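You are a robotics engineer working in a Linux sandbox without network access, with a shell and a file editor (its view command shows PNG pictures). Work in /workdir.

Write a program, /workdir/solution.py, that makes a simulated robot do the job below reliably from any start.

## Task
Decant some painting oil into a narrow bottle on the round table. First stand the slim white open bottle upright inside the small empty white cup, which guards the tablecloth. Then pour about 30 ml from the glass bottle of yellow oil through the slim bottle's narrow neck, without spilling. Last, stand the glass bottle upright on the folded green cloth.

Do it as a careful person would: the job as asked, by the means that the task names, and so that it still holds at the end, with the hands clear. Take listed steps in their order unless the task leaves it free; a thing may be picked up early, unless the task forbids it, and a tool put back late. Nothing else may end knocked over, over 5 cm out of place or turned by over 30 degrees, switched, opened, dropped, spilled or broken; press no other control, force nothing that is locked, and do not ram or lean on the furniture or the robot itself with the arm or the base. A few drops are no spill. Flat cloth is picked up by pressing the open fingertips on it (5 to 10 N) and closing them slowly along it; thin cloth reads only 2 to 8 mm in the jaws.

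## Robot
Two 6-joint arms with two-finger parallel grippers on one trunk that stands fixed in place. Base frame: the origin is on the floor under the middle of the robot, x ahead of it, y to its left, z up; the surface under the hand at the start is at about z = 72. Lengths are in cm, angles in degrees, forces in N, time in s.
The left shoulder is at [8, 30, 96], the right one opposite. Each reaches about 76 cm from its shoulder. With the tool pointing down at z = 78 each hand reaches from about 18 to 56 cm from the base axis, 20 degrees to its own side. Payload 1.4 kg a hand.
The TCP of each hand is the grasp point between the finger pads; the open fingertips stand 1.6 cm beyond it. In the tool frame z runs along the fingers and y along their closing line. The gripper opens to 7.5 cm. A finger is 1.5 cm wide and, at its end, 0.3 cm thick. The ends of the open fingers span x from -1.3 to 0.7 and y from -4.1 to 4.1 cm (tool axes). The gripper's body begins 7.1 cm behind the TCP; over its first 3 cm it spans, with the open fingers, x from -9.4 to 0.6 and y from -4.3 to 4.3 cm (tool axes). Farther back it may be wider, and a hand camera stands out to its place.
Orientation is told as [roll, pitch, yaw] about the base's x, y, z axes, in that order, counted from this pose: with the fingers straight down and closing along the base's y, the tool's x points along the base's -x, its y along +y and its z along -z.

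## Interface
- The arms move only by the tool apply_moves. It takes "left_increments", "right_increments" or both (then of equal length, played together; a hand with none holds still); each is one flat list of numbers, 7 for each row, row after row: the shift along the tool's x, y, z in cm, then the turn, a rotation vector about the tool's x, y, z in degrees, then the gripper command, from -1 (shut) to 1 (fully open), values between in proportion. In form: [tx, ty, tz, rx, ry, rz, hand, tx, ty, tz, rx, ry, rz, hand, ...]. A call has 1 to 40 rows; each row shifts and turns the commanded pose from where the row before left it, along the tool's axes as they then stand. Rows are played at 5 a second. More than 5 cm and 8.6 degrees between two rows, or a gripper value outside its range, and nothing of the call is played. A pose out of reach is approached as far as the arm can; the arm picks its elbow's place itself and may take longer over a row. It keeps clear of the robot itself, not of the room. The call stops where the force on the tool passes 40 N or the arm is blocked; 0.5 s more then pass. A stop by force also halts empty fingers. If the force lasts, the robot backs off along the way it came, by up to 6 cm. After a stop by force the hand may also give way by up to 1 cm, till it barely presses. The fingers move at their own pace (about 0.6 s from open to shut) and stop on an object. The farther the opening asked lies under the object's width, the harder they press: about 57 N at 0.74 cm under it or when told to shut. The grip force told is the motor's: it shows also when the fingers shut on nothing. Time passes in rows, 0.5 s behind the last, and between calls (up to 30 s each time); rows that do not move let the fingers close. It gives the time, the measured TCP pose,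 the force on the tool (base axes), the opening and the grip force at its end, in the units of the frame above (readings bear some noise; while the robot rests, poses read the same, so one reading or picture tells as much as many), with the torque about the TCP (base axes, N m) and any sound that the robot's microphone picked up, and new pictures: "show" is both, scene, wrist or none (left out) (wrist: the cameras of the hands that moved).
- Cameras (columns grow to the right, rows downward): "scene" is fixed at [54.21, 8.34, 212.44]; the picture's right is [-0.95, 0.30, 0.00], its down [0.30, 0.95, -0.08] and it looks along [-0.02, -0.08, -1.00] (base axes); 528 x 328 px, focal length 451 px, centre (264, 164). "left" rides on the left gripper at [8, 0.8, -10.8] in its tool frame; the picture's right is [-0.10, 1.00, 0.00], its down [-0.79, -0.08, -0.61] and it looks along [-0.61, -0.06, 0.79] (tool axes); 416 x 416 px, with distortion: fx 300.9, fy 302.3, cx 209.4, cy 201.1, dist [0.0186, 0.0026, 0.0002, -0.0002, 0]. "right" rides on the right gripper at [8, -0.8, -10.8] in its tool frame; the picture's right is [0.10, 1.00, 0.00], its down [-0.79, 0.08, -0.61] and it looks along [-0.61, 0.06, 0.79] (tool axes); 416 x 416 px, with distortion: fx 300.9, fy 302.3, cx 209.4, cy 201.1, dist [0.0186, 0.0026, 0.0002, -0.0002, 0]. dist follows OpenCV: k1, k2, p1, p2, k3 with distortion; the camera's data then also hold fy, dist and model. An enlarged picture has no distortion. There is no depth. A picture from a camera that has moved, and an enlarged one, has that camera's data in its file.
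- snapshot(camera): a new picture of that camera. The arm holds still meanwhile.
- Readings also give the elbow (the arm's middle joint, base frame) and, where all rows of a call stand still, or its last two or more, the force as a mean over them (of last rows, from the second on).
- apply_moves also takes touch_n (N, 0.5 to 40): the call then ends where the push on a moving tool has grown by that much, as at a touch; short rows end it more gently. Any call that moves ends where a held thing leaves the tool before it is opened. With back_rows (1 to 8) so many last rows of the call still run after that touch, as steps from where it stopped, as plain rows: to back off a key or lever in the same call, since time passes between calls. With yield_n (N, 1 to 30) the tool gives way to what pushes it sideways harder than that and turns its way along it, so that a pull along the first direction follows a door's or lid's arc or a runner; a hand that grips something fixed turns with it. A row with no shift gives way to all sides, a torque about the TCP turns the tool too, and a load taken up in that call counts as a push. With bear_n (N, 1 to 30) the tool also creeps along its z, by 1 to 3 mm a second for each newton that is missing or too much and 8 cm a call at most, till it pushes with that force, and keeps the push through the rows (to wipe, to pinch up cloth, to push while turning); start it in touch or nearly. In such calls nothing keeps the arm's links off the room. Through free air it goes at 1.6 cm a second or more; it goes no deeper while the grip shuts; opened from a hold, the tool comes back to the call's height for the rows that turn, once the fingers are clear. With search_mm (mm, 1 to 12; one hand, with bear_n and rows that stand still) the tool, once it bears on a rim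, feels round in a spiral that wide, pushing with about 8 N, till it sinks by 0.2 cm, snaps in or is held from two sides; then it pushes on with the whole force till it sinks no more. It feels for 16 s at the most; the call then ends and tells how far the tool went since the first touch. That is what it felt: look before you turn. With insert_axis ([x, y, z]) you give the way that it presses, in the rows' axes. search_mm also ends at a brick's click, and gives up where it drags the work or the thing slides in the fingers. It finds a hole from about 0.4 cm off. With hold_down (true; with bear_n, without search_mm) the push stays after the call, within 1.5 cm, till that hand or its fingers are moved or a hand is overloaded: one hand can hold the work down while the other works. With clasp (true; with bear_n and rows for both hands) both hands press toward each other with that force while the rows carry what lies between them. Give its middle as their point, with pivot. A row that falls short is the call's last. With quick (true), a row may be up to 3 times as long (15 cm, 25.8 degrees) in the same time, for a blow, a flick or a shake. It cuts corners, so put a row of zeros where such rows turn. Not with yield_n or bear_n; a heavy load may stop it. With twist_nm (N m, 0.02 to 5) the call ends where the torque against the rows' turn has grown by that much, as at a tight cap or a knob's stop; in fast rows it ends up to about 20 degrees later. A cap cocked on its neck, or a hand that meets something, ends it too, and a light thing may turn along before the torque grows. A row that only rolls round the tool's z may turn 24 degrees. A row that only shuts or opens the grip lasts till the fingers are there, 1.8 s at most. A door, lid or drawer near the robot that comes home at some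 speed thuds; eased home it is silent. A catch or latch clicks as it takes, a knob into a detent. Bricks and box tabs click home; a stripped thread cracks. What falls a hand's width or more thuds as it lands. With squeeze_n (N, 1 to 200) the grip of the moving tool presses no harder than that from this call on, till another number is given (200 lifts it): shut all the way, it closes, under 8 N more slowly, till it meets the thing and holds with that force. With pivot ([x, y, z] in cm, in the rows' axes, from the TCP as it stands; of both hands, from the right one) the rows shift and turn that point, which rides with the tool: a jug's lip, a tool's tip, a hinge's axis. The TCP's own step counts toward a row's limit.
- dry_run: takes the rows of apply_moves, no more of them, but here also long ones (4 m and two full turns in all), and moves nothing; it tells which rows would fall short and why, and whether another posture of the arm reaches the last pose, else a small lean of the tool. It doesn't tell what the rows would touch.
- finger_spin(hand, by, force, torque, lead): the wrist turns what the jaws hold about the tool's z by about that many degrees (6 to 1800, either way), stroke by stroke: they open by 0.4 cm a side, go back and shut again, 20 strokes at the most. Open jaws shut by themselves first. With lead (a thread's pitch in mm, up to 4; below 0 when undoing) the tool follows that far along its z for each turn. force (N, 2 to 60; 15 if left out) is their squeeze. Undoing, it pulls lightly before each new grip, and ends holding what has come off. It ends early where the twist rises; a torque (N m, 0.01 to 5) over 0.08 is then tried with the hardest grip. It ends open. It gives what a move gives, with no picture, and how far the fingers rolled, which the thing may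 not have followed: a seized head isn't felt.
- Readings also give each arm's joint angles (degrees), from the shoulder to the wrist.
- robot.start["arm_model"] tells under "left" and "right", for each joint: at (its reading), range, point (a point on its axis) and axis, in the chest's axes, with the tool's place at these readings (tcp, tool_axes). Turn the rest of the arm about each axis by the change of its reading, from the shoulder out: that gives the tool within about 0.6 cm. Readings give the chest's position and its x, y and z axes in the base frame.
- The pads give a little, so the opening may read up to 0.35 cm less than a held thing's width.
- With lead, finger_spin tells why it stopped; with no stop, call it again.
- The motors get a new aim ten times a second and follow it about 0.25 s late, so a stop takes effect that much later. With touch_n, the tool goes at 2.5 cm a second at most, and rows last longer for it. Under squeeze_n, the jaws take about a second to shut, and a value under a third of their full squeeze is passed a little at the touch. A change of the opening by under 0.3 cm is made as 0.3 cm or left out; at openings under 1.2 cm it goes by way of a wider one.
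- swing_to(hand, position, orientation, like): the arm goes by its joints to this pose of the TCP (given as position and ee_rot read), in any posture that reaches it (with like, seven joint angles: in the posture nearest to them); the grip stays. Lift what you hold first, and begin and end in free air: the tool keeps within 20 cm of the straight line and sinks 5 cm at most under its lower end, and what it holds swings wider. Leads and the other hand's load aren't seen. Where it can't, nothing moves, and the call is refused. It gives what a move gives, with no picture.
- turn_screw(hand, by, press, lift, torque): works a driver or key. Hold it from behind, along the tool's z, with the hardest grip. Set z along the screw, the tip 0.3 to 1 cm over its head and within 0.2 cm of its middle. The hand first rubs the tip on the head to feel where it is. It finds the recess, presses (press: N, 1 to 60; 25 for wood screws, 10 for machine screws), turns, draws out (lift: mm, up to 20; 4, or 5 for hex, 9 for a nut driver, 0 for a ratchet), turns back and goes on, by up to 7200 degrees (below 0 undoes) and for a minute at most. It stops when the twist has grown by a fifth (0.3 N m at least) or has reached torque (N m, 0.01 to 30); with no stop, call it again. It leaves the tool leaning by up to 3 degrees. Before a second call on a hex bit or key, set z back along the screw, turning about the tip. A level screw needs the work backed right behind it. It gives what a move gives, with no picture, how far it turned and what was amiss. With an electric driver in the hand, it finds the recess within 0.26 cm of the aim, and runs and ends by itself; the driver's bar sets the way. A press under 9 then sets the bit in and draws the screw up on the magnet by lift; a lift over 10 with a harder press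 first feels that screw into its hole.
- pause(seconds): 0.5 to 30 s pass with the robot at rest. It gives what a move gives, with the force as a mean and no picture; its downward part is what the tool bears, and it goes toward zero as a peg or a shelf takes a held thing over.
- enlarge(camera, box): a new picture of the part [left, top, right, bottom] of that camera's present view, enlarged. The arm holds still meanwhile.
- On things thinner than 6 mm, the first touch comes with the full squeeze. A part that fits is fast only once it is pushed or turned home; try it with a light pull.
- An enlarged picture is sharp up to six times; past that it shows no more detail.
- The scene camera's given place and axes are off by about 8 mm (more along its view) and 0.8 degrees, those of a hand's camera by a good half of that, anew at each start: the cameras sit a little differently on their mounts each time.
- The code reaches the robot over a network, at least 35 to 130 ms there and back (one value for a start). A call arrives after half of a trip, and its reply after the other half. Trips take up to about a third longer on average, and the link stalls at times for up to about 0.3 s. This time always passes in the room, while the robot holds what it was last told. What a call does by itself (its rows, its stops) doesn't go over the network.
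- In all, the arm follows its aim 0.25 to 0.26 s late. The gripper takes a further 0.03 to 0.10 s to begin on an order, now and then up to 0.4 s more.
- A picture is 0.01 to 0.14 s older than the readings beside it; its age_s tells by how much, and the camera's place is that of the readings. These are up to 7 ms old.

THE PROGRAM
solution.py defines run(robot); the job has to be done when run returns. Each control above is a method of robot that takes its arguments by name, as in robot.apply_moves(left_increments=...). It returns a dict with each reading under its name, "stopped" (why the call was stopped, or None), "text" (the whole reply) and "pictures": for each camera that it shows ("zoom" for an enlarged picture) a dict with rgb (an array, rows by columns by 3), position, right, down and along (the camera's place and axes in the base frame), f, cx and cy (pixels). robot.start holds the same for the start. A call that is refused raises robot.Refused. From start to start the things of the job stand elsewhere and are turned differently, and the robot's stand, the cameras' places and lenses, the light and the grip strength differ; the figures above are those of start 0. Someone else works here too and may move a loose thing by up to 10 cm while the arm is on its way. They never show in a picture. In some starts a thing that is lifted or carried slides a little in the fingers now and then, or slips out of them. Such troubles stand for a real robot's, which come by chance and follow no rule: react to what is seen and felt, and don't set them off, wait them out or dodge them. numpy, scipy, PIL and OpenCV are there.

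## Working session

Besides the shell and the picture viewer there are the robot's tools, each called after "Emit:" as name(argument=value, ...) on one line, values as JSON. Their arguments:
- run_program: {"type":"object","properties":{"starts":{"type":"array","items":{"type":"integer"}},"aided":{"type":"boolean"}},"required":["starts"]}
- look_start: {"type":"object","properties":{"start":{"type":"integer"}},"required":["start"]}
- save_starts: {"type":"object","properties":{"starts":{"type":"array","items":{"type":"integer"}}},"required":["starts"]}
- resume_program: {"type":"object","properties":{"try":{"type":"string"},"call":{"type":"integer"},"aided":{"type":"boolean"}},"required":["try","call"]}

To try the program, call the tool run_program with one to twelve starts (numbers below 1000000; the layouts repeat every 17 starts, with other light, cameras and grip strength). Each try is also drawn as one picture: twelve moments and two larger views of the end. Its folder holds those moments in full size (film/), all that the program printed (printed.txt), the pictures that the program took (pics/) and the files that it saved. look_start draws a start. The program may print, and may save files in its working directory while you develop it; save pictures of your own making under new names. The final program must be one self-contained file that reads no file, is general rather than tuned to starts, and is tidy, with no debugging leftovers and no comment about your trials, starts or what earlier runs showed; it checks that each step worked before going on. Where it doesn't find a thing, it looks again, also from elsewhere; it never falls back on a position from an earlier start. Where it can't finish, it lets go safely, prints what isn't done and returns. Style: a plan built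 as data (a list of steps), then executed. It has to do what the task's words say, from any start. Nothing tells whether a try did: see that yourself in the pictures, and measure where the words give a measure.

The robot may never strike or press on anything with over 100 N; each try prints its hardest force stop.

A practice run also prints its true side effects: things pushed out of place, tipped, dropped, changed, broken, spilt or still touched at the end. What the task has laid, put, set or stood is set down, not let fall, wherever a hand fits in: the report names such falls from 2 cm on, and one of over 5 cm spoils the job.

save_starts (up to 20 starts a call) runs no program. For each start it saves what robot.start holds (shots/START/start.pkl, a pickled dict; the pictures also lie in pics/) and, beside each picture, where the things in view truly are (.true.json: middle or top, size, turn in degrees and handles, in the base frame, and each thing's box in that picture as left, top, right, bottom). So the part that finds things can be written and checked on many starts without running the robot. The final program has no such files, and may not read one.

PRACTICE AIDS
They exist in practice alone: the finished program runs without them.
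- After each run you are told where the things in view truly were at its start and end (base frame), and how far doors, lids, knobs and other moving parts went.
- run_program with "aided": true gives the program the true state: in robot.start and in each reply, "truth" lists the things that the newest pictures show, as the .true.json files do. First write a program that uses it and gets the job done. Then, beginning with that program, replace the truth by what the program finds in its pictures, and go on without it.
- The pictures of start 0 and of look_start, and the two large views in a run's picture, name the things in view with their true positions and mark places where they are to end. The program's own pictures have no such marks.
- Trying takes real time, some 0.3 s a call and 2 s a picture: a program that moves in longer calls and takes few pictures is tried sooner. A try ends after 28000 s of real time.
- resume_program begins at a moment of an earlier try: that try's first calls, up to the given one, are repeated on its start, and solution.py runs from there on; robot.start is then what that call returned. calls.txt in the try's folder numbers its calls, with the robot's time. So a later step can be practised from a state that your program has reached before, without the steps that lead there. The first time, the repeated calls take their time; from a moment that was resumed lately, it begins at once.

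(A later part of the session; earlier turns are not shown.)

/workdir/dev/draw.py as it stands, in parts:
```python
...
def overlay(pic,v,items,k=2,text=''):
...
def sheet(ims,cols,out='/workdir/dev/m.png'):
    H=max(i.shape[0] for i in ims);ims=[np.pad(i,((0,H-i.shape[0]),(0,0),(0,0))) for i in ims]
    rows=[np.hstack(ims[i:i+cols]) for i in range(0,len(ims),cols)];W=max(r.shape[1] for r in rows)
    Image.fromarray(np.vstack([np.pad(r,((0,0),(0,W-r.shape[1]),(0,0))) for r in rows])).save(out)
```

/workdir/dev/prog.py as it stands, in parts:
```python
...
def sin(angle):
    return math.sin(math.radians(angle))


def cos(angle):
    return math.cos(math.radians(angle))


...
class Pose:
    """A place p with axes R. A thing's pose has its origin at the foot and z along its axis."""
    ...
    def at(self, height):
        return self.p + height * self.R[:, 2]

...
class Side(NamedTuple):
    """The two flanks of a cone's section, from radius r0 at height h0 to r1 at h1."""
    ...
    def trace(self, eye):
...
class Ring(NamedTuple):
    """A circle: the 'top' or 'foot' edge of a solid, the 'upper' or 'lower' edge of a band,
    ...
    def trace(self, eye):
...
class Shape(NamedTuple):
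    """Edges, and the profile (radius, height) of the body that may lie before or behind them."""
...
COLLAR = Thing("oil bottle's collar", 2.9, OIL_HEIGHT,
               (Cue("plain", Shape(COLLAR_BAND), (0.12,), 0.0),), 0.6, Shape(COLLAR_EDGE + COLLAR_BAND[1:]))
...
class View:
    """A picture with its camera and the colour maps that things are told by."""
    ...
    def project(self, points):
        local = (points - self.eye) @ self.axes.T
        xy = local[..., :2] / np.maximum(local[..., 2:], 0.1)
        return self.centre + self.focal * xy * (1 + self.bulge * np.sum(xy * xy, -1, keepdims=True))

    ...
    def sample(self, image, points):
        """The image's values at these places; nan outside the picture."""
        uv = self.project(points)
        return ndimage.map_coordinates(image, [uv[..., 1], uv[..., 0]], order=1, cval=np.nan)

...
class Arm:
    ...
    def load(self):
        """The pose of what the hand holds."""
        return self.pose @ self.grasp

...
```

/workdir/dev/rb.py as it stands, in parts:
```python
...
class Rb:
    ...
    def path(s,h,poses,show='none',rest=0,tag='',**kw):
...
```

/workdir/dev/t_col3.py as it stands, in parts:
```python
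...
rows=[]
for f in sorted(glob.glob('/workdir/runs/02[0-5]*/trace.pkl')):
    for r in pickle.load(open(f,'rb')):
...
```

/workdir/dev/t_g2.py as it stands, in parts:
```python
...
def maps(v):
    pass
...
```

```bash
cd /workdir/runs/039_start161; awk '$1<=80' trace.txt | cut -c1-210
```

```text
0 t0   see FINGERS sc 0.87 q 0.97 (0.36 0.97) d [-1.74  0.55  1.39] lean [-0. -0.  0.] 
0 t0 mount left [-1.74 -0.54  1.4 ]
0 t0   see FINGERS sc 1.00 q 1.00 (0.60 1.00) d [-0.4  -0.22 -0.35] lean [-0. -0.  0.] 
0 t0 mount right [-0.4   0.22 -0.35]
0 t0 ## find the things
1 t0 KEYS snapshot False False None
1 t0 survey 0.68 0.80 0.89 0.89 oil  [51.   2.5]e[ 0.1 -1. ] cup [57.5 11. ]e[ 0.6 -1.3] slim [69.   9.5]e[ 0.3 -1.6] gree [ 49. -21.]e[-0.4 -1.4]
1 t0 ## pick up the slim bottle
2 t13 KEYS apply_moves True True [-0.5, -0.2, 0.0]
2 t13 l 13 at [54.3 14.2 92.6] err [ 0.08  0.15 -0.02] dq [ 0.2 -0.3  0.7 -0.8 -0.  -0.1] sl 20 op 7.50
3 t13 watch 0.68 0.38 0.89 0.90 oil  [51.   2.5]e[ 0.1 -1. ] cup [57.5 11. ]e[ 0.6 -1.3] slim [69.   9.5]e[ 0.3 -1.6] gree [ 49. -21.]e[-0.4 -1.4]
4 t13   see SLIM sc 0.67 q 0.98 (0.11 0.68 0.36 0.40 0.98) d [-1.12 -1.45 -0.25] lean [ 2.  -2.6 -0. ] true-place [ 1.42 -0.15  0.25]
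5 t19 l 17 at [61.5 13.1 87.6] err [-0.03 -0.17 -0.03] dq [-0.1  0.2 -0.4  0.5 -0.1  0. ] sl 33 op 7.50
6 t19   see SLIM sc 0.44 q 0.83 (0.32 0.75 0.83 0.75 0.83) d [ 1.34 -0.03 -0.46] lean [0.8 1.6 0. ] true-place [ 0.08 -0.12  0.71]
7 t22 l 6 at [66.1 10.8 84.3] err [0.2  0.05 0.28] dq [ 0.  -0.1 -0.3 -0.1  0.1  0.1] sl 27 op 7.50
8 t22   see SLIM sc 0.30 q 0.79 (0.79 0.79 0.79 0.79 0.79) d [ 0.32 -0.51  0.11] lean [ 0.2  0.1 -0. ] true-place [-0.24  0.39  0.6 ]
9 t25 l 5 at [69.6  7.6 81.8] err [0.06 0.12 0.25] dq [ 0.2 -0.2 -0.1  0.2 -0.3 -0. ] sl 17 op 7.50
10 t25   see SLIM sc 0.23 q 0.85 (0.85 0.09 0.08) d [ 0.19 -0.19  0.11] lean [0.  0.1 0. ] true-place [-0.43  0.58  0.49]
11 t27 l 1 at [69.7  7.3 81.5] err [-0.07 -0.04 -0.2 ] dq [-0.   0.1  0.2 -0.2  0.   0. ] sl 16 op 7.50
12 t32 GRIP 2.93 [ 0.09 -0.01  9.91] bend [ 2.23 -0.19 -1.1 ]
13 t36 l 14 at [69.6  7.4 92.1] err [-0.12  0.03 -0.64] dq [-0.   0.4  0.2  0.1  0.1 -0.1] sl 11 op 2.90 T [69.2  7.8 88.6] 1
14 t36   inhand true-own [ 0.66 -0.11 -1.07] tilt 1 own 1
14 t36 SLID slim bottle [-0.06 -0.02  1.5 ] 1.72
14 t36   flanks q 0.77 foot [0.36 0.03 0.  ] d [ 0.06  0.02 -0.  ]
14 t36 ## stand the slim bottle in the cup
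16 t46 l 33 at [50.6 21.  86.4] err [-0.16  0.1  -0.13] dq [ 0.1  0.2 -0.2  0.6 -0.2  0.1] sl 30 op 2.90 T [48.2 21.5 83.3] 37
17 t46 watch 0.69 0.77 0.90 oil  [51.7  0.3]e[-0.6  1.2] cup [58.2  8.8]e[-0.1  0.9] gree [ 49.7 -23.2]e[-1.1  0.8]
18 t46   inhand true-own [-0.22  0.16 -0.06] tilt 37 own 41
18 t46   see CUP sc 0.99 q 0.96 (0.96 0.96) d [-0.59  1.09 -0.12] lean [0.  0.2 0. ] true-place [ 0.46 -0.21  0.12]
19 t56 l 27 at [57.5  9.9 92.8] err [-0.15 -0.03 -0.  ] dq [-0.1 -0.2  0.1  0.4  0.2 -0.2] sl 39 op 2.90 T [57.4 10.  89.1] 3
20 t56   inhand true-own [ 0.11 -0.09  0.19] tilt 3 own 0
20 t56   flanks q 0.72 foot [-0.37  0.08  0.01] d [-0.06 -0.04  0.  ]
21 t58 l 2 at [57.7 10.  92. ] err [0.06 0.01 0.14] dq [ 0.1 -0.1 -0.1  0.  -0.4  0.1] sl 39 op 2.90 T [57.6  9.8 88.3] 4
22 t61 l 10 at [57.6 10.  86.2] err [-0.04  0.07 -0.15] dq [ 0.   0.1 -0.1  0.3 -0.  -0. ] sl 41 op 2.90 T [57.4  9.9 82.5] 3
23 t61   inhand true-own [0.14 0.14 0.24] tilt 3 own 0
23 t61   flanks q 0.86 foot [-0.3   0.12  0.01] d [-0.03  0.01  0.  ]
23 t61   see RIM sc 0.31 q 0.39 (0.00 0.39 0.39) d [ 0.53 -0.05  0.39] lean [-0. -0.  0.] true-place [-0.07 -0.17  0.09]
23 t61 ## setback: the cup's rim is not where it was expected
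23 t61 ## free the hands after a setback
24 t64 l 8 at [57.6 10.1 92.3] err [-0.07  0.16 -0.28] dq [ 0.1  0.1  0.2  0.1 -0.1  0. ] sl 39 op 2.90 T [57.4  9.9 88.6] 3
26 t77 l 48 at [37.1 21.1 95.7] err [0.13 0.11 0.3 ] dq [ 0.4 -0.2 -0.5  0.4 -0.4  0.3] sl 25 op 2.90 T [37.1 20.7 92. ] 4
27 t80 r 11 at [ 31.  -33.1  99. ] err [-0.   -0.09 -0.05] dq [-0.1  0.1  0.  -0.  -0.1 -0. ] sl 10 op 7.50
27 t80 ## stand the slim bottle in the cup
29 t92 l 45 at [50.2 21.9 86.4] err [ 0.19 -0.06  0.29] dq [-0.1 -0.1 -0.5  0.2  0.1 -0.1] sl 32 op 2.90 T [47.8 22.3 83.1] 36
30 t92 watch 0.69 0.77 0.89 oil  [51.1  1.4]e[-0.   0.1] cup [57.6  9.9]e[ 0.5 -0.2] gree [ 49.1 -22.1]e[-0.5 -0.3]
31 t92   inhand true-own [-0.24  0.16 -0.15] tilt 36 own 40
31 t92   see CUP sc 0.99 q 1.00 (1.00 1.00) d [ 0.01 -0.02 -0.07] lean [ 0.4  0.2 -0. ] true-place [ 0.45 -0.19  0.07]
32 t101 l 26 at [57.6 10.  92.6] err [-0.08  0.08 -0.21] dq [ 0.1  0.1 -0.1  0.5 -0.2 -0. ] sl 39 op 2.90 T [57.7  9.8 88.9] 7
33 t101   inhand true-own [-0.31  0.07  0.2 ] tilt 7 own 1
33 t101 SLID slim bottle [0.13 0.   0.3 ] 4.81
33 t101   flanks q 0.76 foot [-1.09  0.1   0.06] d [-0.13 -0.02  0.  ]
33 t101 ## setback: the slim bottle has slid in the fingers
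33 t101 ## free the hands after a setback
34 t102 l 1 at [57.6 10.1 92.6] err [-0.07  0.14 -0.27] dq [ 0.1  0.1  0.   0.4 -0.  -0.1] sl 39 op 2.90 T [57.7  9.8 88.9] 7
36 t116 l 46 at [37.  21.1 96.1] err [ 0.1  -0.    0.42] dq [ 0.3 -0.3 -0.6  0.5 -0.5 -0.1] sl 29 op 2.90 T [36.9 20.6 92.5] 3
36 t116 ## set a bottle down to take it anew
39 t134 l 70 at [69.7  7.4 89.4] err [0.13 0.02 0.22] dq [-0.   0.4 -1.3  0.9  0.2 -0.1] sl 12 op 2.90 T [69.7  7.7 85.5] 2
40 t135 l 4 at [69.7  7.3 86.8] err [ 0.09 -0.05  0.44] dq [ 0.  -0.2 -0.5  0.4 -0.1 -0.1] sl 14 op 2.90 T [69.7  7.5 82.9] 3
41 t137 l 3 at [69.5  7.5 85.9] err [-0.08  0.09 -0.1 ] dq [ 0.  -0.1  0.3  0.  -0.   0.2] sl 14 op 2.90 T [69.5  7.7 82. ] 2
42 t139 l 3 at [69.6  7.4 85.7] err [0.02 0.01 0.08] dq [ 0.   0.  -0.2  0.3 -0.   0. ] sl 14 op 2.90 T [69.6  7.6 81.8] 2
43 t140 l 2 at [69.4  7.4 85.1] err [-0.16 -0.01 -0.09] dq [-0.  -0.3  0.7 -0.3 -0.1  0.1] sl 14 op 2.90 T [69.4  7.7 81.2] 2
44 t142 l 3 at [69.4  7.4 84.5] err [-0.23 -0.   -0.26] dq [-0.1 -0.1  0.4  0.2 -0.1  0.1] sl 14 op 2.90 T [69.3  7.7 80.6] 2
45 t144 l 2 at [69.6  7.5 84.3] err [-0.02  0.12 -0.1 ] dq [ 0.1  0.1 -0.1  0.2 -0.1 -0.1] sl 15 op 2.90 T [69.5  7.6 80.4] 2
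46 t145 l 3 at [69.4  7.4 83.8] err [-0.21 -0.02 -0.24] dq [-0.1 -0.2  0.9 -0.4  0.2 -0. ] sl 15 op 2.90 T [69.4  7.7 79.9] 2
47 t147 l 3 at [69.5  7.3 83.6] err [-0.11 -0.06 -0.03] dq [-0.1 -0.1  0.3  0.   0.2 -0. ] sl 15 op 2.90 T [69.5  7.7 79.7] 2
48 t148 l 2 at [69.7  7.3 83.5] err [ 0.09 -0.13  0.32] dq [-0.1 -0.2 -0.  -0.2 -0.   0.1] sl 15 op 2.90 T [69.7  7.5 79.6] 2
49 t150 l 3 at [69.7  7.3 83.4] err [ 0.14 -0.13  0.64] dq [-0.1 -0.4 -0.3  0.1  0.   0. ] sl 15 op 2.90 T [69.8  7.5 79.6] 3
50 t152 l 2 at [69.9  7.2 83.4] err [ 0.28 -0.21  1.02] dq [-0.1 -0.8  0.1 -0.7  0.  -0. ] sl 15 op 2.90 T [70.   7.5 79.6] 4
51 t153 l 3 at [69.7  7.2 83.4] err [ 0.15 -0.19  0.01] dq [-0.1  0.2  0.1 -0.9  0.1  0. ] sl 15 op 2.90 T [69.8  7.5 79.6] 3
53 t158 l 9 at [67.3  8.2 92.4] err [ 0.08 -0.   -0.62] dq [ 0.   0.9 -0.7  0.4  0.   0.2] sl 17 op 7.50
53 t158 ## pick up the slim bottle
54 t162 l 13 at [55.5 12.  92.2] err [ 0.1  -0.07 -0.05] dq [-0.1 -0.2  0.5 -0.7  0.1 -0.1] sl 16 op 7.50
55 t162 watch 0.50 0.15 0.85 0.89 oil  [51.2  1.4]e[-0.1  0.1] cup [57.7  9.9]e[ 0.4 -0.2] slim [70.   7.6]e[ 0.1 -0.3] gree [ 49.2 -22.1]e[-0.6 -0.3]
56 t162   see SLIM sc 0.73 q 0.98 (0.98 0.71) d [-1.2  -0.23 -0.14] lean [-0.6 -2.6 -0. ] true-place [ 1.29 -0.07  0.14]
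57 t169 l 19 at [63.  13.8 87. ] err [-0.26 -0.21 -0.1 ] dq [-0.3 -0.3  0.5  0.1  0.2 -0. ] sl 31 op 7.50
58 t169   see SLIM sc 0.30 q 0.85 (0.19 0.67 0.85 0.63 0.85) d [ 1.46 -0.09 -0.68] lean [0.9 1.4 0. ] true-place [-0.16  0.02  0.82]
59 t172 l 6 at [67.2 10.8 83.9] err [-0.07  0.12  0.4 ] dq [ 0.1 -0.7  0.6 -0.2 -0.2  0.1] sl 24 op 7.50
60 t172   see SLIM sc 0.26 q 0.78 (0.78 0.18 0.19 0.78 0.78) d [ 0.31 -0.63  0.13] lean [ 0.2  0.2 -0. ] true-place [-0.47  0.65  0.69]
61 t175 l 5 at [70.7  6.6 81.8] err [ 0.11 -0.    0.25] dq [ 0.1 -0.  -0.2 -0.2 -0.3 -0.1] sl 14 op 7.50
62 t175   see SLIM sc 0.20 q 0.90 (0.90 0.12 0.20 0.52 0.14) d [ 0.12 -0.07  0.09] lean [ 0.   0.1 -0. ] true-place [-0.59  0.71  0.59]
63 t177 l 1 at [70.7  6.6 81.8] err [ 0.01 -0.03  0.15] dq [ 0.  -0.1  0.   0.  -0.1 -0.1] sl 13 op 7.50
64 t182 SLID slim bottle [-0.04 -0.05 -1.6 ] 8.27
64 t182 GRIP 2.90 [ 0.12 -0.07 10.1 ] bend [ 2.48  0.02 -0.81]
65 t187 l 14 at [70.7  6.6 92.5] err [-0.03 -0.02 -0.09] dq [-0.1  0.1 -0.2  0.4  0.2  0.1] sl 8 op 2.90 T [70.   7.  90.4] 1
66 t187   inhand true-own [0.86 0.15 0.48] tilt 1 own 0
66 t187   flanks q 1.00 foot [ 0.45 -0.12  0.  ] d [ 0.02 -0.01 -0.  ]
66 t187 ## stand the slim bottle in the cup
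68 t198 l 40 at [50.6 21.  85.6] err [-0.29 -0.01 -0.5 ] dq [-0.2  0.3  0.5 -0.1  0.1  0.4] sl 30 op 2.90 T [48.6 21.5 83.5] 41
69 t198 watch 0.69 0.76 0.89 oil  [51.8  0.4]e[-0.7  1.1] cup [58.3  8.9]e[-0.2  0.8] gree [ 49.8 -23.1]e[-1.2  0.7]
70 t198   inhand true-own [ 0.08 -0.03 -0.3 ] tilt 41 own 45
70 t198   see CUP sc 0.98 q 0.91 (0.46 0.91 0.91) d [-0.74  0.96 -0.09] lean [ 0.2  0.5 -0. ] true-place [ 0.5  -0.14  0.09]
71 t209 l 31 at [57.4 10.1 91.3] err [-0.12  0.2  -0.07] dq [ 0.1 -0.2  0.4 -0.   0.3 -0. ] sl 41 op 2.90 T [57.1 10.1 88.8] 3
72 t209   inhand true-own [0.37 0.07 0.06] tilt 3 own 0
72 t209   flanks q 0.84 foot [-0.    0.07  0.  ] d [ 0.03 -0.   -0.  ]
73 t211 l 2 at [57.6 10.  90.4] err [ 0.08  0.05 -0.01] dq [ 0.1  0.1 -0.3  0.4  0.1 -0. ] sl 42 op 2.90 T [57.2 10.  87.9] 3
74 t214 l 10 at [57.3 10.  84.9] err [-0.24  0.08 -0.02] dq [-0.1 -0.4  0.7 -0.2  0.2 -0.1] sl 43 op 2.90 T [57.  10.1 82.4] 3
75 t214   inhand true-own [ 0.4  -0.05  0.11] tilt 3 own 0
75 t214   flanks q 0.85 foot [ 0.03 -0.   -0.  ] d [-0.03 -0.01  0.  ]
75 t214   see RIM sc 0.67 q 0.99 (0.07 0.99) d [ 0.62 -0.09  0.4 ] lean [ 0.  -0.1  0. ] true-place [-0.12 -0.05  0.2 ]
76 t216 l 2 at [58.   9.8 85.4] err [-0.14 -0.1   0.05] dq [-0.1 -0.2  0.2  0.1 -0.2  0. ] sl 42 op 2.90 T [57.7  9.8 82.9] 3
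77 t216   inhand true-own [ 0.4  -0.01  0.14] tilt 3 own 0
77 t216   flanks q 0.92 foot [ 0.02 -0.03 -0.  ] d [-0.01 -0.01  0.  ]
77 t216   see RIM sc 0.42 q 0.62 (0.62 0.62 0.62 0.62 0.62) d [0.03 0.05 0.04] lean [ 0. -0.  0.] true-place [-0.14 -0.1   0.15]
78 t218 l 3 at [58.2  9.8 83.4] err [ 0.02 -0.04 -0.14] dq [ 0.   0.2 -0.2  0.2 -0.1 -0.1] sl 43 op 2.90 T [57.8  9.9 80.8] 3
79 t220 l 3 at [58.2  9.8 83.4] err [ 0.09 -0.05  0.28] dq [-0.1 -0.2 -0.  -0.2  0.2  0.1] sl 43 op 2.90 T [58.  10.  80.9] 3
80 t221 l 2 at [58.2  9.9 82.8] err [0.09 0.02 0.11] dq [ 0.  -0.  -0.1 -0.1  0.2 -0.2] sl 43 op 2.90 T [57.9 10.  80.3] 3
```

```bash
cd /workdir/dev; cat multi.py; cat draw.py | head -60; grep -E "see COLLAR" ../runs/039_start146/trace.txt | cut -c1-150; echo; grep -E "see COLLAR|AIM" ../runs/039_start150/trace.txt | cut -c1-150
```

```text
"""multi.py cols scale RUN:n[,n..] ...   (prefix r to rerun locate)"""
import sys
from replay import *
ims=[]
for a in sys.argv[3:]:
    run,ns=a.lstrip('r').split('=');R=load(run.replace('/','_start'))
    for r in select(R,ns.split(',')):
        if a[0]=='r': redo(r)
        ims.append(draw(r,float(sys.argv[2])*(416/528 if r['pic']['rgb'].shape[1]==528 else 1)))
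sheet(ims,int(sys.argv[1]))
from prog import *
from PIL import Image
from scipy.spatial.transform import Rotation as Rot
def tool_pose(r,h): return Pose(r[h+'_position'],Rot.from_euler('xyz',r[h+'_ee_rot'],degrees=True).as_matrix()@np.diag([-1.,1,-1]))
def overlay(pic,v,items,k=2,text=''):
    im=cv2.resize(np.ascontiguousarray(pic['rgb']),None,fx=k,fy=k,interpolation=cv2.INTER_CUBIC)
    for shape,pose,col in items:
        if isinstance(shape,np.ndarray): P=pose@shape
        else:
            P,N,L=(a[0] for a in shape.outline((pose.inverse()@v.eye)[None]));P=pose@P[L>0]
        for u in (v.project(P)+0.5)*k-0.5:
            if np.abs(u).max()<5000: cv2.circle(im,tuple(int(x) for x in np.round(u*4)),5,col,-1,cv2.LINE_AA,2)
    if im.shape[0]==im.shape[1]: im=np.ascontiguousarray(im[::-1,::-1])
    cv2.putText(im,text,(3,16),0,0.55,(0,0,0),3);cv2.putText(im,text,(3,16),0,0.55,(255,255,0),1)
    return im
def sheet(ims,cols,out='/workdir/dev/m.png'):
    H=max(i.shape[0] for i in ims);ims=[np.pad(i,((0,H-i.shape[0]),(0,0),(0,0))) for i in ims]
    rows=[np.hstack(ims[i:i+cols]) for i in range(0,len(ims),cols)];W=max(r.shape[1] for r in rows)
    Image.fromarray(np.vstack([np.pad(r,((0,0),(0,W-r.shape[1]),(0,0))) for r in rows])).save(out)
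56 t123   see COLLAR sc 0.67 q 0.98 (0.98 0.98) d [-0.05 -0.07 -0.06] lean [-0. -0.  0.] 
65 t147   see COLLAR sc 0.79 q 0.96 (0.96 0.96) d [ 0.09 -0.05 -0.  ] lean [0. 0. 0.] 
68 t151   see COLLAR sc 0.87 q 0.90 (0.90 0.90) d [ 0.08 -0.08 -0.01] lean [0. 0. 0.] 
71 t154   see COLLAR sc 0.70 q 0.89 (0.89 0.89) d [ 0.07  0.01 -0.06] lean [0. 0. 0.] 
74 t156   see COLLAR sc 0.81 q 0.85 (0.85 0.85) d [ 0.12 -0.05  0.01] lean [ 0.  0. -0.] 
77 t159   see COLLAR sc 0.82 q 0.84 (0.84 0.84) d [-0.03 -0.03 -0.01] lean [ 0.  0. -0.] 
80 t161   see COLLAR sc 0.75 q 0.74 (0.74 0.74) d [-0.04 -0.01 -0.02] lean [-0.  0. -0.] 
82 t161   see COLLAR sc 0.88 q 0.81 (0.81 0.81) d [-0.08 -0.03 -0.14] lean [-0.  0. -0.] 
84 t164   see COLLAR sc 0.72 q 0.79 (0.69 0.79) d [0.03 0.06 0.15] lean [ 0.  0. -0.] 
87 t166   see COLLAR sc 0.79 q 0.83 (0.83 0.83) d [ 0.06 -0.05 -0.05] lean [ 0.  0. -0.] 
90 t169   see COLLAR sc 0.73 q 0.81 (0.81 0.81) d [ 0.04 -0.03 -0.06] lean [0. 0. 0.] 
93 t171   see COLLAR sc 0.83 q 0.80 (0.80 0.80) d [ 0.07 -0.04 -0.05] lean [ 0.  0. -0.] 
96 t173   see COLLAR sc 0.80 q 0.79 (0.83 0.79) d [-0.3   0.07 -0.02] lean [0. 0. 0.] 
99 t175   see COLLAR sc 0.76 q 0.81 (0.81 0.81) d [ 0.34 -0.08 -0.  ] lean [ 0.  0. -0.] 
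102 t177   see COLLAR sc 0.88 q 0.82 (0.82 0.82) d [ 0.08 -0.12  0.02] lean [0. 0. 0.] 
105 t180   see COLLAR sc 0.74 q 0.87 (0.87 0.87) d [ 0.04  0.02 -0.06] lean [-0. -0.  0.] 
108 t182   see COLLAR sc 0.83 q 0.77 (0.77 0.77) d [ 0.03  0.05 -0.03] lean [-0. -0.  0.] 
111 t184   see COLLAR sc 0.75 q 0.83 (0.50 0.83) d [-0.14  0.22 -0.01] lean [-0. -0. -0.] 
114 t186   see COLLAR sc 0.89 q 0.78 (0.80 0.78) d [-0.34  0.07 -0.03] lean [-0.  0. -0.] 
117 t188   see COLLAR sc 0.81 q 0.80 (0.80 0.73) d [ 0.35 -0.12 -0.06] lean [-0.  0. -0.] 
123 t196   see COLLAR sc 0.79 q 0.87 (0.87 0.87) d [ 0.03 -0.16  0.11] lean [0. 0. 0.] 
126 t198   see COLLAR sc 0.46 q 0.75 (0.67 0.69 0.75) d [ 0.21 -0.22 -0.1 ] lean [-0. -0.  0.] 
129 t200   see COLLAR sc 0.46 q 0.77 (0.77 0.77) d [-0.48 -0.    0.1 ] lean [ 0. -0.  0.] 
132 t203   see COLLAR sc 0.56 q 0.81 (0.81 0.81) d [0.   0.03 0.04] lean [ 0. -0.  0.] 
138 t214   see COLLAR sc 0.49 q 0.96 (0.96 0.96) d [-0.01  0.06  0.13] lean [ 0.1 -0.   0. ] 

51 t109   see COLLAR sc 0.68 q 1.00 (1.00 1.00) d [0.12 0.05 0.  ] lean [-0.  0. -0.] 
60 t132   see COLLAR sc 0.61 q 0.98 (0.58 0.98) d [ 0.11 -0.34 -0.03] lean [ 0. -0.  0.] 
60 t132 AIM gap [0.01 0.19 3.64] tilt 51.5 mouth [58.5   8.28 88.12] true [ 0.04 -0.02  3.98] tilt 50
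63 t136   see COLLAR sc 0.63 q 0.99 (0.99 0.99) d [ 0.01  0.01 -0.04] lean [ 0. -0.  0.] 
63 t136 AIM gap [-0.61  0.15  3.75] tilt 56.7 mouth [58.46  8.33 88.14] true [-0.53 -0.06  4.  ] tilt 56
66 t139   see COLLAR sc 0.59 q 0.95 (0.95 0.95) d [ 0.02  0.04 -0.07] lean [ 0. -0.  0.] 
66 t139 AIM gap [-0.22 -0.06  3.58] tilt 62.1 mouth [58.57  8.2  88.07] true [-0.12 -0.33  3.82] tilt 61
69 t142   see COLLAR sc 0.68 q 0.96 (0.96 0.96) d [ 0.    0.04 -0.04] lean [ 0. -0.  0.] 
69 t142 AIM gap [-0.47  0.09  2.08] tilt 66.6 mouth [58.46  8.28 88.04] true [-0.3  -0.13  2.21] tilt 66
72 t144   see COLLAR sc 0.56 q 0.91 (0.91 0.91) d [ 0.05  0.02 -0.04] lean [ 0. -0.  0.] 
72 t144 AIM gap [-0.34 -0.16  1.98] tilt 72.0 mouth [58.51  8.25 87.96] true [-0.29 -0.43  2.09] tilt 71
75 t147   see COLLAR sc 0.65 q 0.92 (0.92 0.92) d [ 0.    0.05 -0.02] lean [ 0. -0.  0.] 
75 t147 AIM gap [-0.43 -0.04  1.5 ] tilt 74.6 mouth [58.53  8.19 87.91] true [-0.29 -0.24  1.62] tilt 74
78 t149   see COLLAR sc 0.57 q 0.91 (0.91 0.91) d [ 0.02  0.04 -0.08] lean [ 0. -0.  0.] 
78 t149 AIM gap [-0.44  0.03  1.39] tilt 76.4 mouth [58.41  8.34 87.92] true [-0.27 -0.21  1.49] tilt 75
81 t151   see COLLAR sc 0.71 q 0.88 (0.88 0.88) d [ 0.03 -0.02 -0.05] lean [ 0. -0.  0.] 
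81 t151 AIM gap [-0.49 -0.17  1.56] tilt 77.6 mouth [58.38  8.35 87.92] true [-0.42 -0.39  1.64] tilt 77
83 t151   see COLLAR sc 0.70 q 0.89 (0.89 0.89) d [ 0.02 -0.05 -0.06] lean [ 0. -0.  0.] 
83 t151 AIM gap [-0.46 -0.2   1.57] tilt 77.6 mouth [58.4   8.31 87.9 ] true [-0.42 -0.39  1.64] tilt 77
85 t155   see COLLAR sc 0.65 q 0.86 (0.86 0.86) d [-0.    0.   -0.05] lean [ 0. -0.  0.] 
85 t155 AIM gap [-0.44 -0.01  1.23] tilt 80.1 mouth [58.38  8.33 87.93] true [-0.37 -0.22  1.29] tilt 79
88 t157   see COLLAR sc 0.68 q 0.92 (0.92 0.92) d [ 0.04 -0.01 -0.03] lean [ 0. -0.  0.] 
88 t157 AIM gap [-0.41 -0.    1.29] tilt 81.2 mouth [58.42  8.27 87.9 ] true [-0.27 -0.15  1.46] tilt 80
91 t159   see COLLAR sc 0.55 q 0.95 (0.88 0.95) d [ 0.11  0.01 -0.06] lean [ 0. -0.  0.] 
91 t159 AIM gap [-0.61 -0.03  1.49] tilt 82.3 mouth [58.49  8.23 87.92] true [-0.34 -0.26  1.63] tilt 81
94 t161   see COLLAR sc 0.31 q 0.80 (0.54 0.80) d [-0.12 -0.44  0.01] lean [ 0.  -0.   0.1] 
94 t161 AIM gap [-0.48  0.46  1.52] tilt 82.9 mouth [58.42  8.26 87.91] true [-0.17 -0.11  1.73] tilt 81
97 t163   see COLLAR sc 0.29 q 0.67 (0.67 0.67) d [-0.13  0.15  0.04] lean [0. 0. 0.] 
97 t163 AIM gap [-0.42  0.2   1.35] tilt 83.1 mouth [58.38  8.38 87.92] true [-0.34 -0.29  1.53] tilt 81
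100 t165   see COLLAR sc 0.27 q 0.79 (0.74 0.79) d [-0.33  0.04  0.12] lean [ 0. -0.  0.] 
100 t165 AIM gap [-0.07  0.09  1.47] tilt 83.9 mouth [58.46  8.24 87.91] true [-0.29 -0.48  1.61] tilt 82
103 t167   see COLLAR sc 0.36 q 0.76 (0.75 0.76) d [-0.19 -0.01  0.06] lean [0. 0. 0.] 
103 t167 AIM gap [-0.16  0.04  1.41] tilt 84.4 mouth [58.49  8.2  87.9 ] true [-0.56 -0.6   1.38] tilt 83
106 t170   see COLLAR sc 0.27 q 0.71 (0.71 0.60) d [-0.   -0.01 -0.03] lean [ 0. -0.  0.] 
106 t170 AIM gap [-0.44 -0.03  1.36] tilt 85.1 mouth [58.48  8.21 87.83] true [-0.85 -0.7   1.25] tilt 84
109 t172   see COLLAR sc 0.25 q 0.78 (0.78 0.78) d [ 0.07 -0.11 -0.01] lean [ 0. -0.  0.] 
109 t172 AIM gap [-0.53  0.    1.41] tilt 85.6 mouth [58.5   8.22 87.82] true [-0.98 -0.63  1.45] tilt 84
112 t174   see COLLAR sc 0.35 q 0.82 (0.82 0.82) d [-0.1   0.07  0.04] lean [-0. -0. -0.] 
112 t174 AIM gap [-0.64 -0.02  1.53] tilt 86.2 mouth [58.43  8.29 87.84] true [-1.08 -0.69  1.53] tilt 85
115 t176   see COLLAR sc 0.35 q 0.76 (0.76 0.68) d [-0.01  0.09 -0.04] lean [-0. -0. -0.] 
115 t176 AIM gap [-0.5   0.09  1.27] tilt 85.5 mouth [58.43  8.27 87.83] true [-0.88 -0.63  1.25] tilt 84
118 t178   see COLLAR sc 0.33 q 0.76 (0.79 0.76) d [-0.44  0.13  0.03] lean [ 0. -0.  0.] 
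118 t178 AIM gap [ 0.03 -0.11  1.54] tilt 86.0 mouth [58.39  8.36 87.86] true [-0.85 -0.71  1.55] tilt 84
121 t180   see COLLAR sc 0.25 q 0.77 (0.73 0.77) d [ 0.44 -0.09 -0.06] lean [-0. -0. -0.] 
121 t180 AIM gap [-0.6  -0.23  1.45] tilt 85.7 mouth [58.54  8.19 87.84] true [-0.99 -0.95  1.45] tilt 84
127 t186   see COLLAR sc 0.27 q 0.77 (0.66 0.77) d [ 0.46 -0.02 -0.22] lean [-0. -0.  0.] 
127 t186 AIM gap [-1.09 -0.04  1.21] tilt 78.1 mouth [58.45  8.29 87.86] true [-1.11 -0.58  1.47] tilt 76
130 t189   see COLLAR sc 0.31 q 0.69 (0.71 0.69) d [-0.08 -0.01  0.01] lean [ 0. -0.  0.] 
130 t189 AIM gap [-0.54 -0.01  1.58] tilt 80.0 mouth [58.49  8.24 87.87] true [-0.49 -0.54  1.81] tilt 78
133 t191   see COLLAR sc 0.41 q 0.70 (0.70 0.70) d [-0.07  0.02  0.04] lean [0. 0. 0.] 
133 t191 AIM gap [-0.65  0.04  1.55] tilt 81.9 mouth [58.42  8.38 87.89] true [-0.58 -0.54  1.76] tilt 80
140 t211   see COLLAR sc 0.55 q 0.97 (0.56 0.97) d [-0.04 -0.16 -0.84] lean [0. 0. 0.] 
```

```bash
cd /workdir/dev; python multi.py 3 1.3 039/146=93,96,126 039/150=91,94,112
```

```text
(no output)
```

View /workdir/dev/m.png

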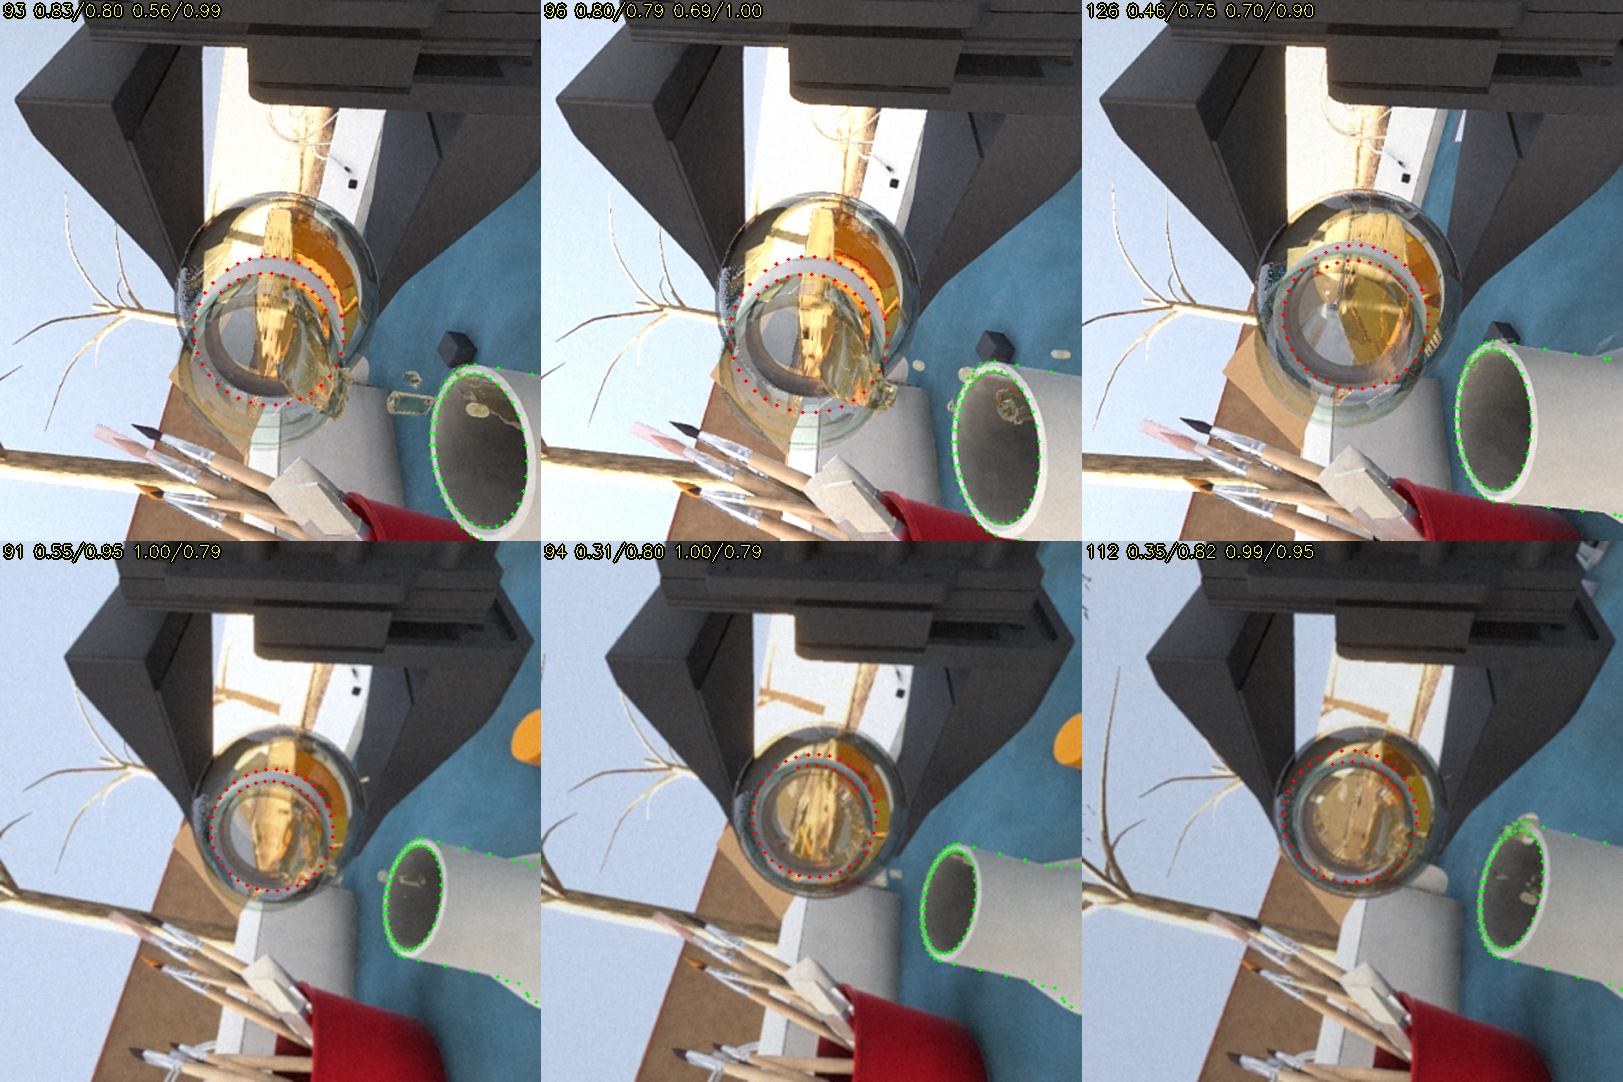

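```bash
cd /workdir/dev; cat replay.py; cat t_col3.py; ls ../runs/*/trace.pkl | sed 's#../runs/##;s#/trace.pkl##' | tr '\n' ' '; nproc; free -g | head -2
```

```text
"""replay.py RUN [cols scale n | n:m[:step]]: rerun the recorded locate calls with the present code."""
import sys,time
from show import *
np.set_printoptions(suppress=True,linewidth=200,precision=2)
def select(R,args):
    sel=[]
    for a in args:
        if ':' in a:
            b=[int(x) for x in a.split(':')];sel+=[r for r in R if b[0]<=r['n']<=b[1]][::b[2] if len(b)>2 else 1]
        else: sel+=[r for r in R if r['n']==int(a)]
    return sel
def redo(r,quiet=False):
    v=View(r['pic'],Pose(*r['corr']))
    for m in r['marks']:
        if 'thing' not in m: continue
        t0=time.time();old=Pose(*m['seen']);E=Pose(*m['expected'])
        try: f=v.locate(getattr(prog,m['thing']),E,m['pivot'],m['spread'],*m['axes'])
        except Trouble as e: print(r['n'],m['thing'],'FAIL','was q %.2f'%m['q']);continue
        if not quiet: print(r['n'],m['thing'],'q %.2f (was %.2f)'%(f.quality,m['q']),'d',f.place-E.p,'top moved',f.seen.at(12)-old.at(12),'%.2fs'%(time.time()-t0))
        m['seen']=(f.seen.p,f.seen.R);m['q']=f.quality
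if __name__=='__main__':
    R=load(sys.argv[1]);sel=select(R,sys.argv[4:]) if len(sys.argv)>4 else R
    for r in sel: redo(r)
    if len(sys.argv)>4: sheet([draw(r,float(sys.argv[3])) for r in sel],int(sys.argv[2]))
import glob,sys
from show import *
np.set_printoptions(suppress=True,precision=2,linewidth=200)
rows=[]
for f in sorted(glob.glob('/workdir/runs/02[0-5]*/trace.pkl')):
    for r in pickle.load(open(f,'rb')):
        for m in r['marks']:
            if m.get('thing')=='COLLAR':
                v=View(r['pic'],Pose(*r['corr']));E=Pose(*m['expected']);S=Pose(*m['seen'])
                x,y,z=E.R.T
                sh=[0*x,0.3*x,-0.3*x,0.3*y,-0.3*y,0.4*z,-0.4*z]
                sc=[v.match(COLLAR,np.array([E.p+s]),E.R)[0] for s in sh]
                ss=v.match(COLLAR,np.array([S.p]),S.R)[0]
                d=(S.at(12.1)-E.at(12.1))@E.R
                rows.append([*sc,ss,*d])
                if np.linalg.norm(d)>0.15: print(f.split('/')[-2],r['n'],'tilt %.0f'%E.tilt,'d',d,'q %.2f'%m['q'],'seen %.2f'%ss,np.array(sc))
rows=np.array(rows);print(np.percentile(rows,[5,50,95],axis=0))
013_start15 014_start15 016_start0 016_start1 016_start2 016_start3 016_start4 016_start5 019_start0 019_start4 020_start0 020_start4 022_start17 023_start17 024_start17 025_start105 025_start109 025_start110 025_start111 025_start112 025_start118 026_start109 026_start111 026_start112 026_start118 027_start103 027_start104 027_start107 027_start108 027_start114 027_start115 027_start116 027_start117 028_start103 028_start104 028_start107 028_start108 028_start114 028_start115 028_start116 028_start117 029_start103 032_start103 032_start120 032_start121 034_start1 034_start112 034_start120 034_start137 035_start112 035_start128 035_start135 036_start125 036_start131 036_start132 036_start135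 037_start121 037_start130 038_start140 038_start141 038_start143 038_start144 038_start145 038_start146 038_start147 038_start150 038_start151 038_start152 038_start153 038_start156 039_start125 039_start135 039_start137 039_start146 039_start150 039_start153 039_start160 039_start161 039_start162 039_start163 039_start164 039_start165 2
               total        used        free      shared  buff/cache   available
Mem:               3           0           3           0           0           3
```

```bash
cd /workdir/dev; mkdir -p /tmp/col; cat > t_mkcol.py <<'E'
import glob,pickle,os,sys
from prog import *
A=np.array([[0.10,1.0,0],[-0.79,0.08,-0.61],[-0.61,0.06,0.79]]);u,_,vt=np.linalg.svd(A);A=u@vt
for f in sorted(glob.glob('/workdir/runs/0[3-9]*/trace.pkl')+glob.glob('/workdir/runs/028*/trace.pkl')):
    name=f.split('/')[-2].replace('_start','_');out=[]
    if os.path.exists(f'/tmp/col/{name}.pkl'): continue
    for r in pickle.load(open(f,'rb')):
        ms=[m for m in r['marks'] if m.get('thing')=='COLLAR']
        if not ms: continue
        p=r['pic'];axes=np.array([p['right'],p['down'],p['along']])@r['corr'][1].T
        out.append(dict(n=r['n'],pic=p,corr=r['corr'],tool=(ms[0]['pivot'],axes.T@A),load=ms[0]['expected'],seen=ms[-1]['seen'],q=ms[-1]['q'],
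          mouth=[m['seen'] for m in r['marks'] if m.get('thing') in('MOUTH','NECK')],truth={k[:5]:v for k,v in r['truth'].items()}))
    if out: pickle.dump(out,open(f'/tmp/col/{name}.pkl','wb'));print(name,len(out),end='; ')
E
python t_mkcol.py; du -sh /tmp/col
cat > t_colview.py <<'E'
import sys,pickle
from draw import *
BODY=Shape((Side(2.87,7.6,2.87,8.55),Ring(2.87,8.55,"top"),Side(2.87,8.55,2.58,10.05),Ring(2.58,10.05,"top")),((2.87,7.5),(2.87,8.55),(2.58,10.05)))
LIP=Shape((Ring(1.25,14.3,"flat"),))
ims=[]
for a in sys.argv[2:]:
    name,ns=a.split('=');R=pickle.load(open(f'/tmp/col/{name}.pkl','rb'))
    for k in ns.split(','):
        r=R[int(k)];v=View(r['pic'],Pose(*r['corr']));S=Pose(*r['seen'])
        im=overlay(r['pic'],v,[(COLLAR.shape,S,(255,0,0)),(BODY,S,(0,255,0)),(LIP,S,(0,0,255))],2,'')
        c=(832-2*v.project(S.at(11.5))).astype(int);x0,y0=np.clip(c-200,0,432);im=np.ascontiguousarray(im[y0:y0+400,x0:x0+400])
        cv2.putText(im,f'{name} {r["n"]}',(3,16),0,0.55,(0,0,0),3);cv2.putText(im,f'{name} {r["n"]}',(3,16),0,0.55,(255,255,0),1);ims.append(im)
sheet(ims,int(sys.argv[1]))
E
python t_colview.py 4 039_146=0,1,8,14 039_150=0,1,8,19 039_161=0,1,8,16
```

```text
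028_103 16; 028_104 24; 028_107 23; 028_108 24; 028_114 25; 028_115 26; 028_116 25; 028_117 34; 032_103 23; 032_120 2; 032_121 26; 034_1 25; 034_112 3; 034_120 23; 034_137 25; 035_112 21; 035_128 22; 035_135 24; 036_125 27; 036_131 30; 036_132 25; 036_135 3; 037_121 34; 037_130 3; 038_140 23; 038_141 20; 038_143 22; 038_144 22; 038_145 24; 038_146 23; 038_147 27; 038_151 26; 038_152 29; 038_153 25; 038_156 24; 039_125 26; 039_135 22; 039_137 24; 039_146 25; 039_150 27; 039_153 25; 039_160 21; 039_161 26; 039_162 23; 039_163 27; 039_164 25; 039_165 24; 534M	/tmp/col
```

View /workdir/dev/m.png

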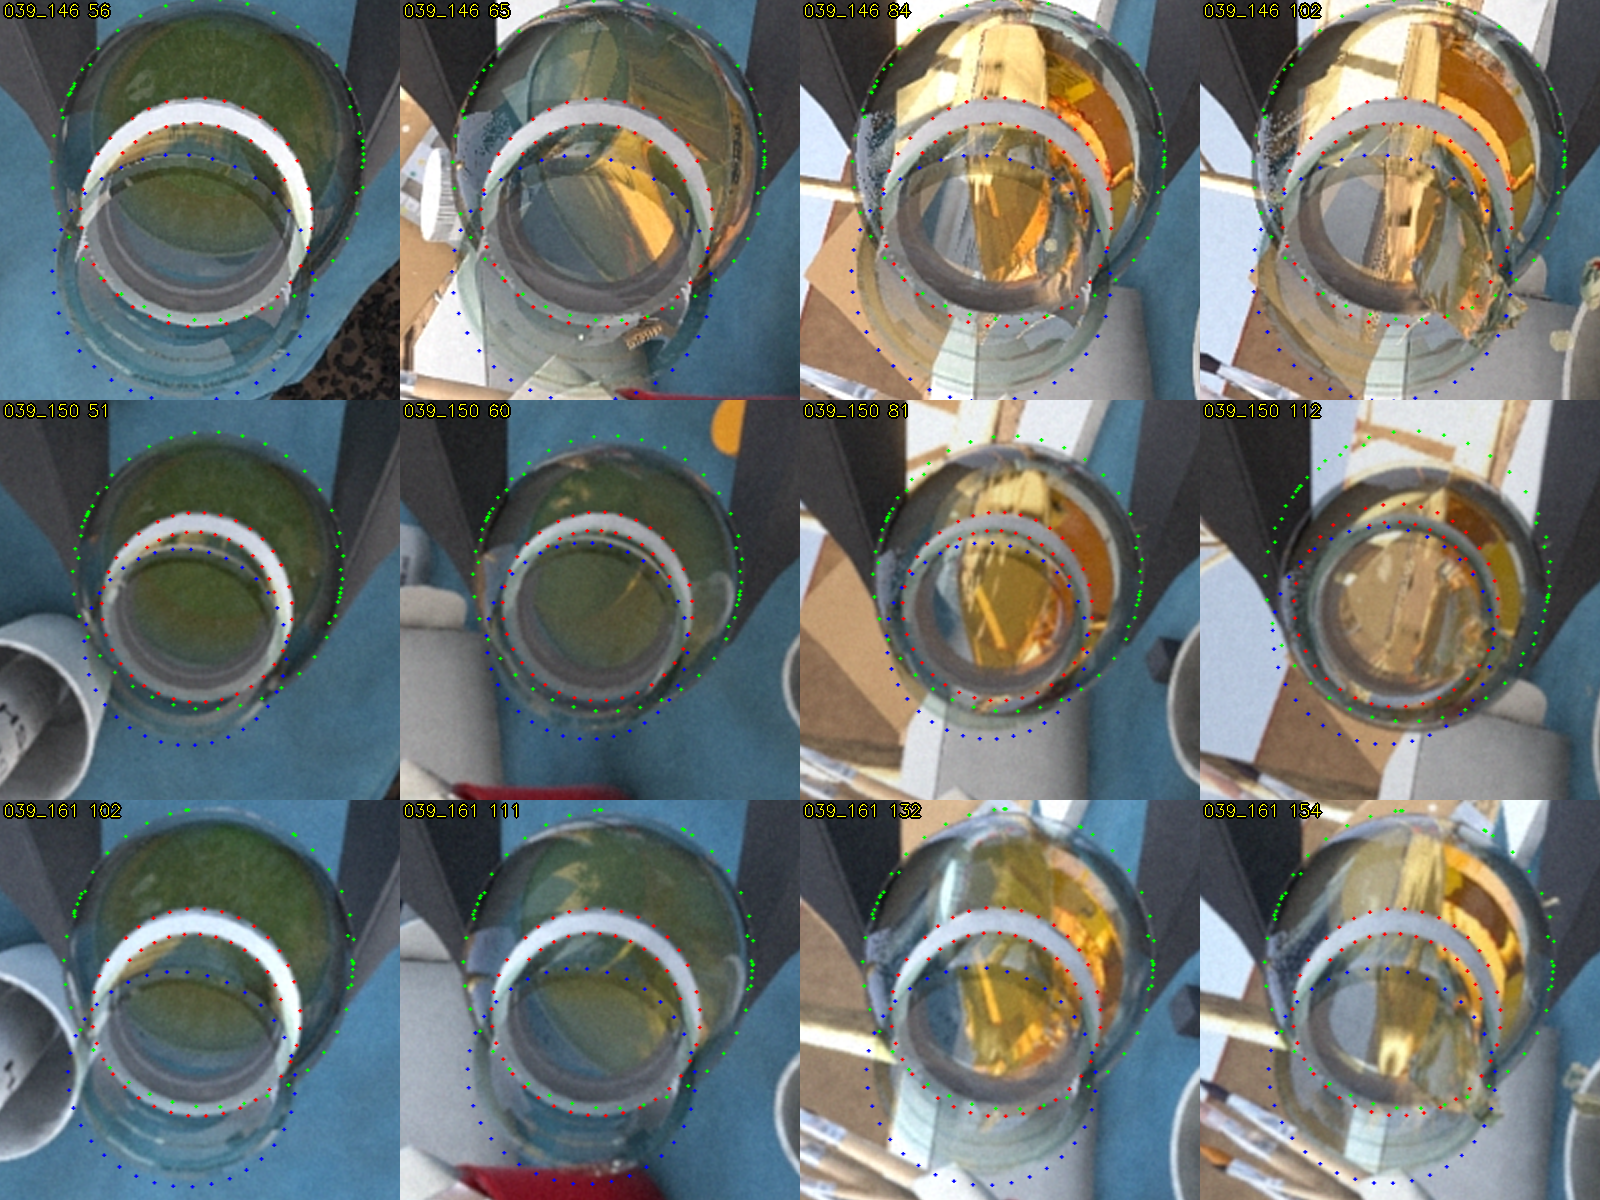

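```bash
cd /workdir/dev; cat > t_col4.py <<'E'
import glob,pickle
from draw import *
import matplotlib; matplotlib.use('Agg'); import matplotlib.pyplot as plt
np.set_printoptions(suppress=True,precision=2,linewidth=200)
ang=np.radians(np.arange(0,360,5));acc={}
RS={'shoulder':(10.05,np.arange(2.1,3.0,0.01)),'lip':(14.3,np.arange(0.9,1.5,0.005)),'collar':(12.35,np.arange(0.9,1.8,0.01))}
for f in sorted(glob.glob('/tmp/col/03[6-9]*.pkl')):
    R=pickle.load(open(f,'rb'))
    for r in R[1:9]:
        v=View(r['pic'],Pose(*r['corr']));S=Pose(*r['seen'])
        for k,(h,rs) in RS.items():
            P=np.stack([rs[:,None]*np.cos(ang),rs[:,None]*np.sin(ang),h+0*rs[:,None]*ang],-1)
            val=v.sample(v.maps['light'],S@P);acc.setdefault(k,[]).append(np.gradient(val,axis=0))
fig,ax=plt.subplots(3,2,figsize=(14,11))
for i,(k,(h,rs)) in enumerate(RS.items()):
    a=np.array(acc[k])
    for j,m in enumerate((np.nanmean(np.abs(a),0),np.nanmean(a,0))):
        ax[i,j].imshow(m,origin='lower',aspect='auto',extent=(0,360,rs[0],rs[-1]),cmap='gray');ax[i,j].set_title(k)
plt.tight_layout();plt.savefig('m.png',dpi=90)
E
python t_col4.py
```

```text
Traceback (most recent call last):
  File "/workdir/dev/t_col4.py", line 3, in <module>
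    import matplotlib; matplotlib.use('Agg'); import matplotlib.pyplot as plt
    ^^^^^^^^^^^^^^^^^
ModuleNotFoundError: No module named 'matplotlib'
```

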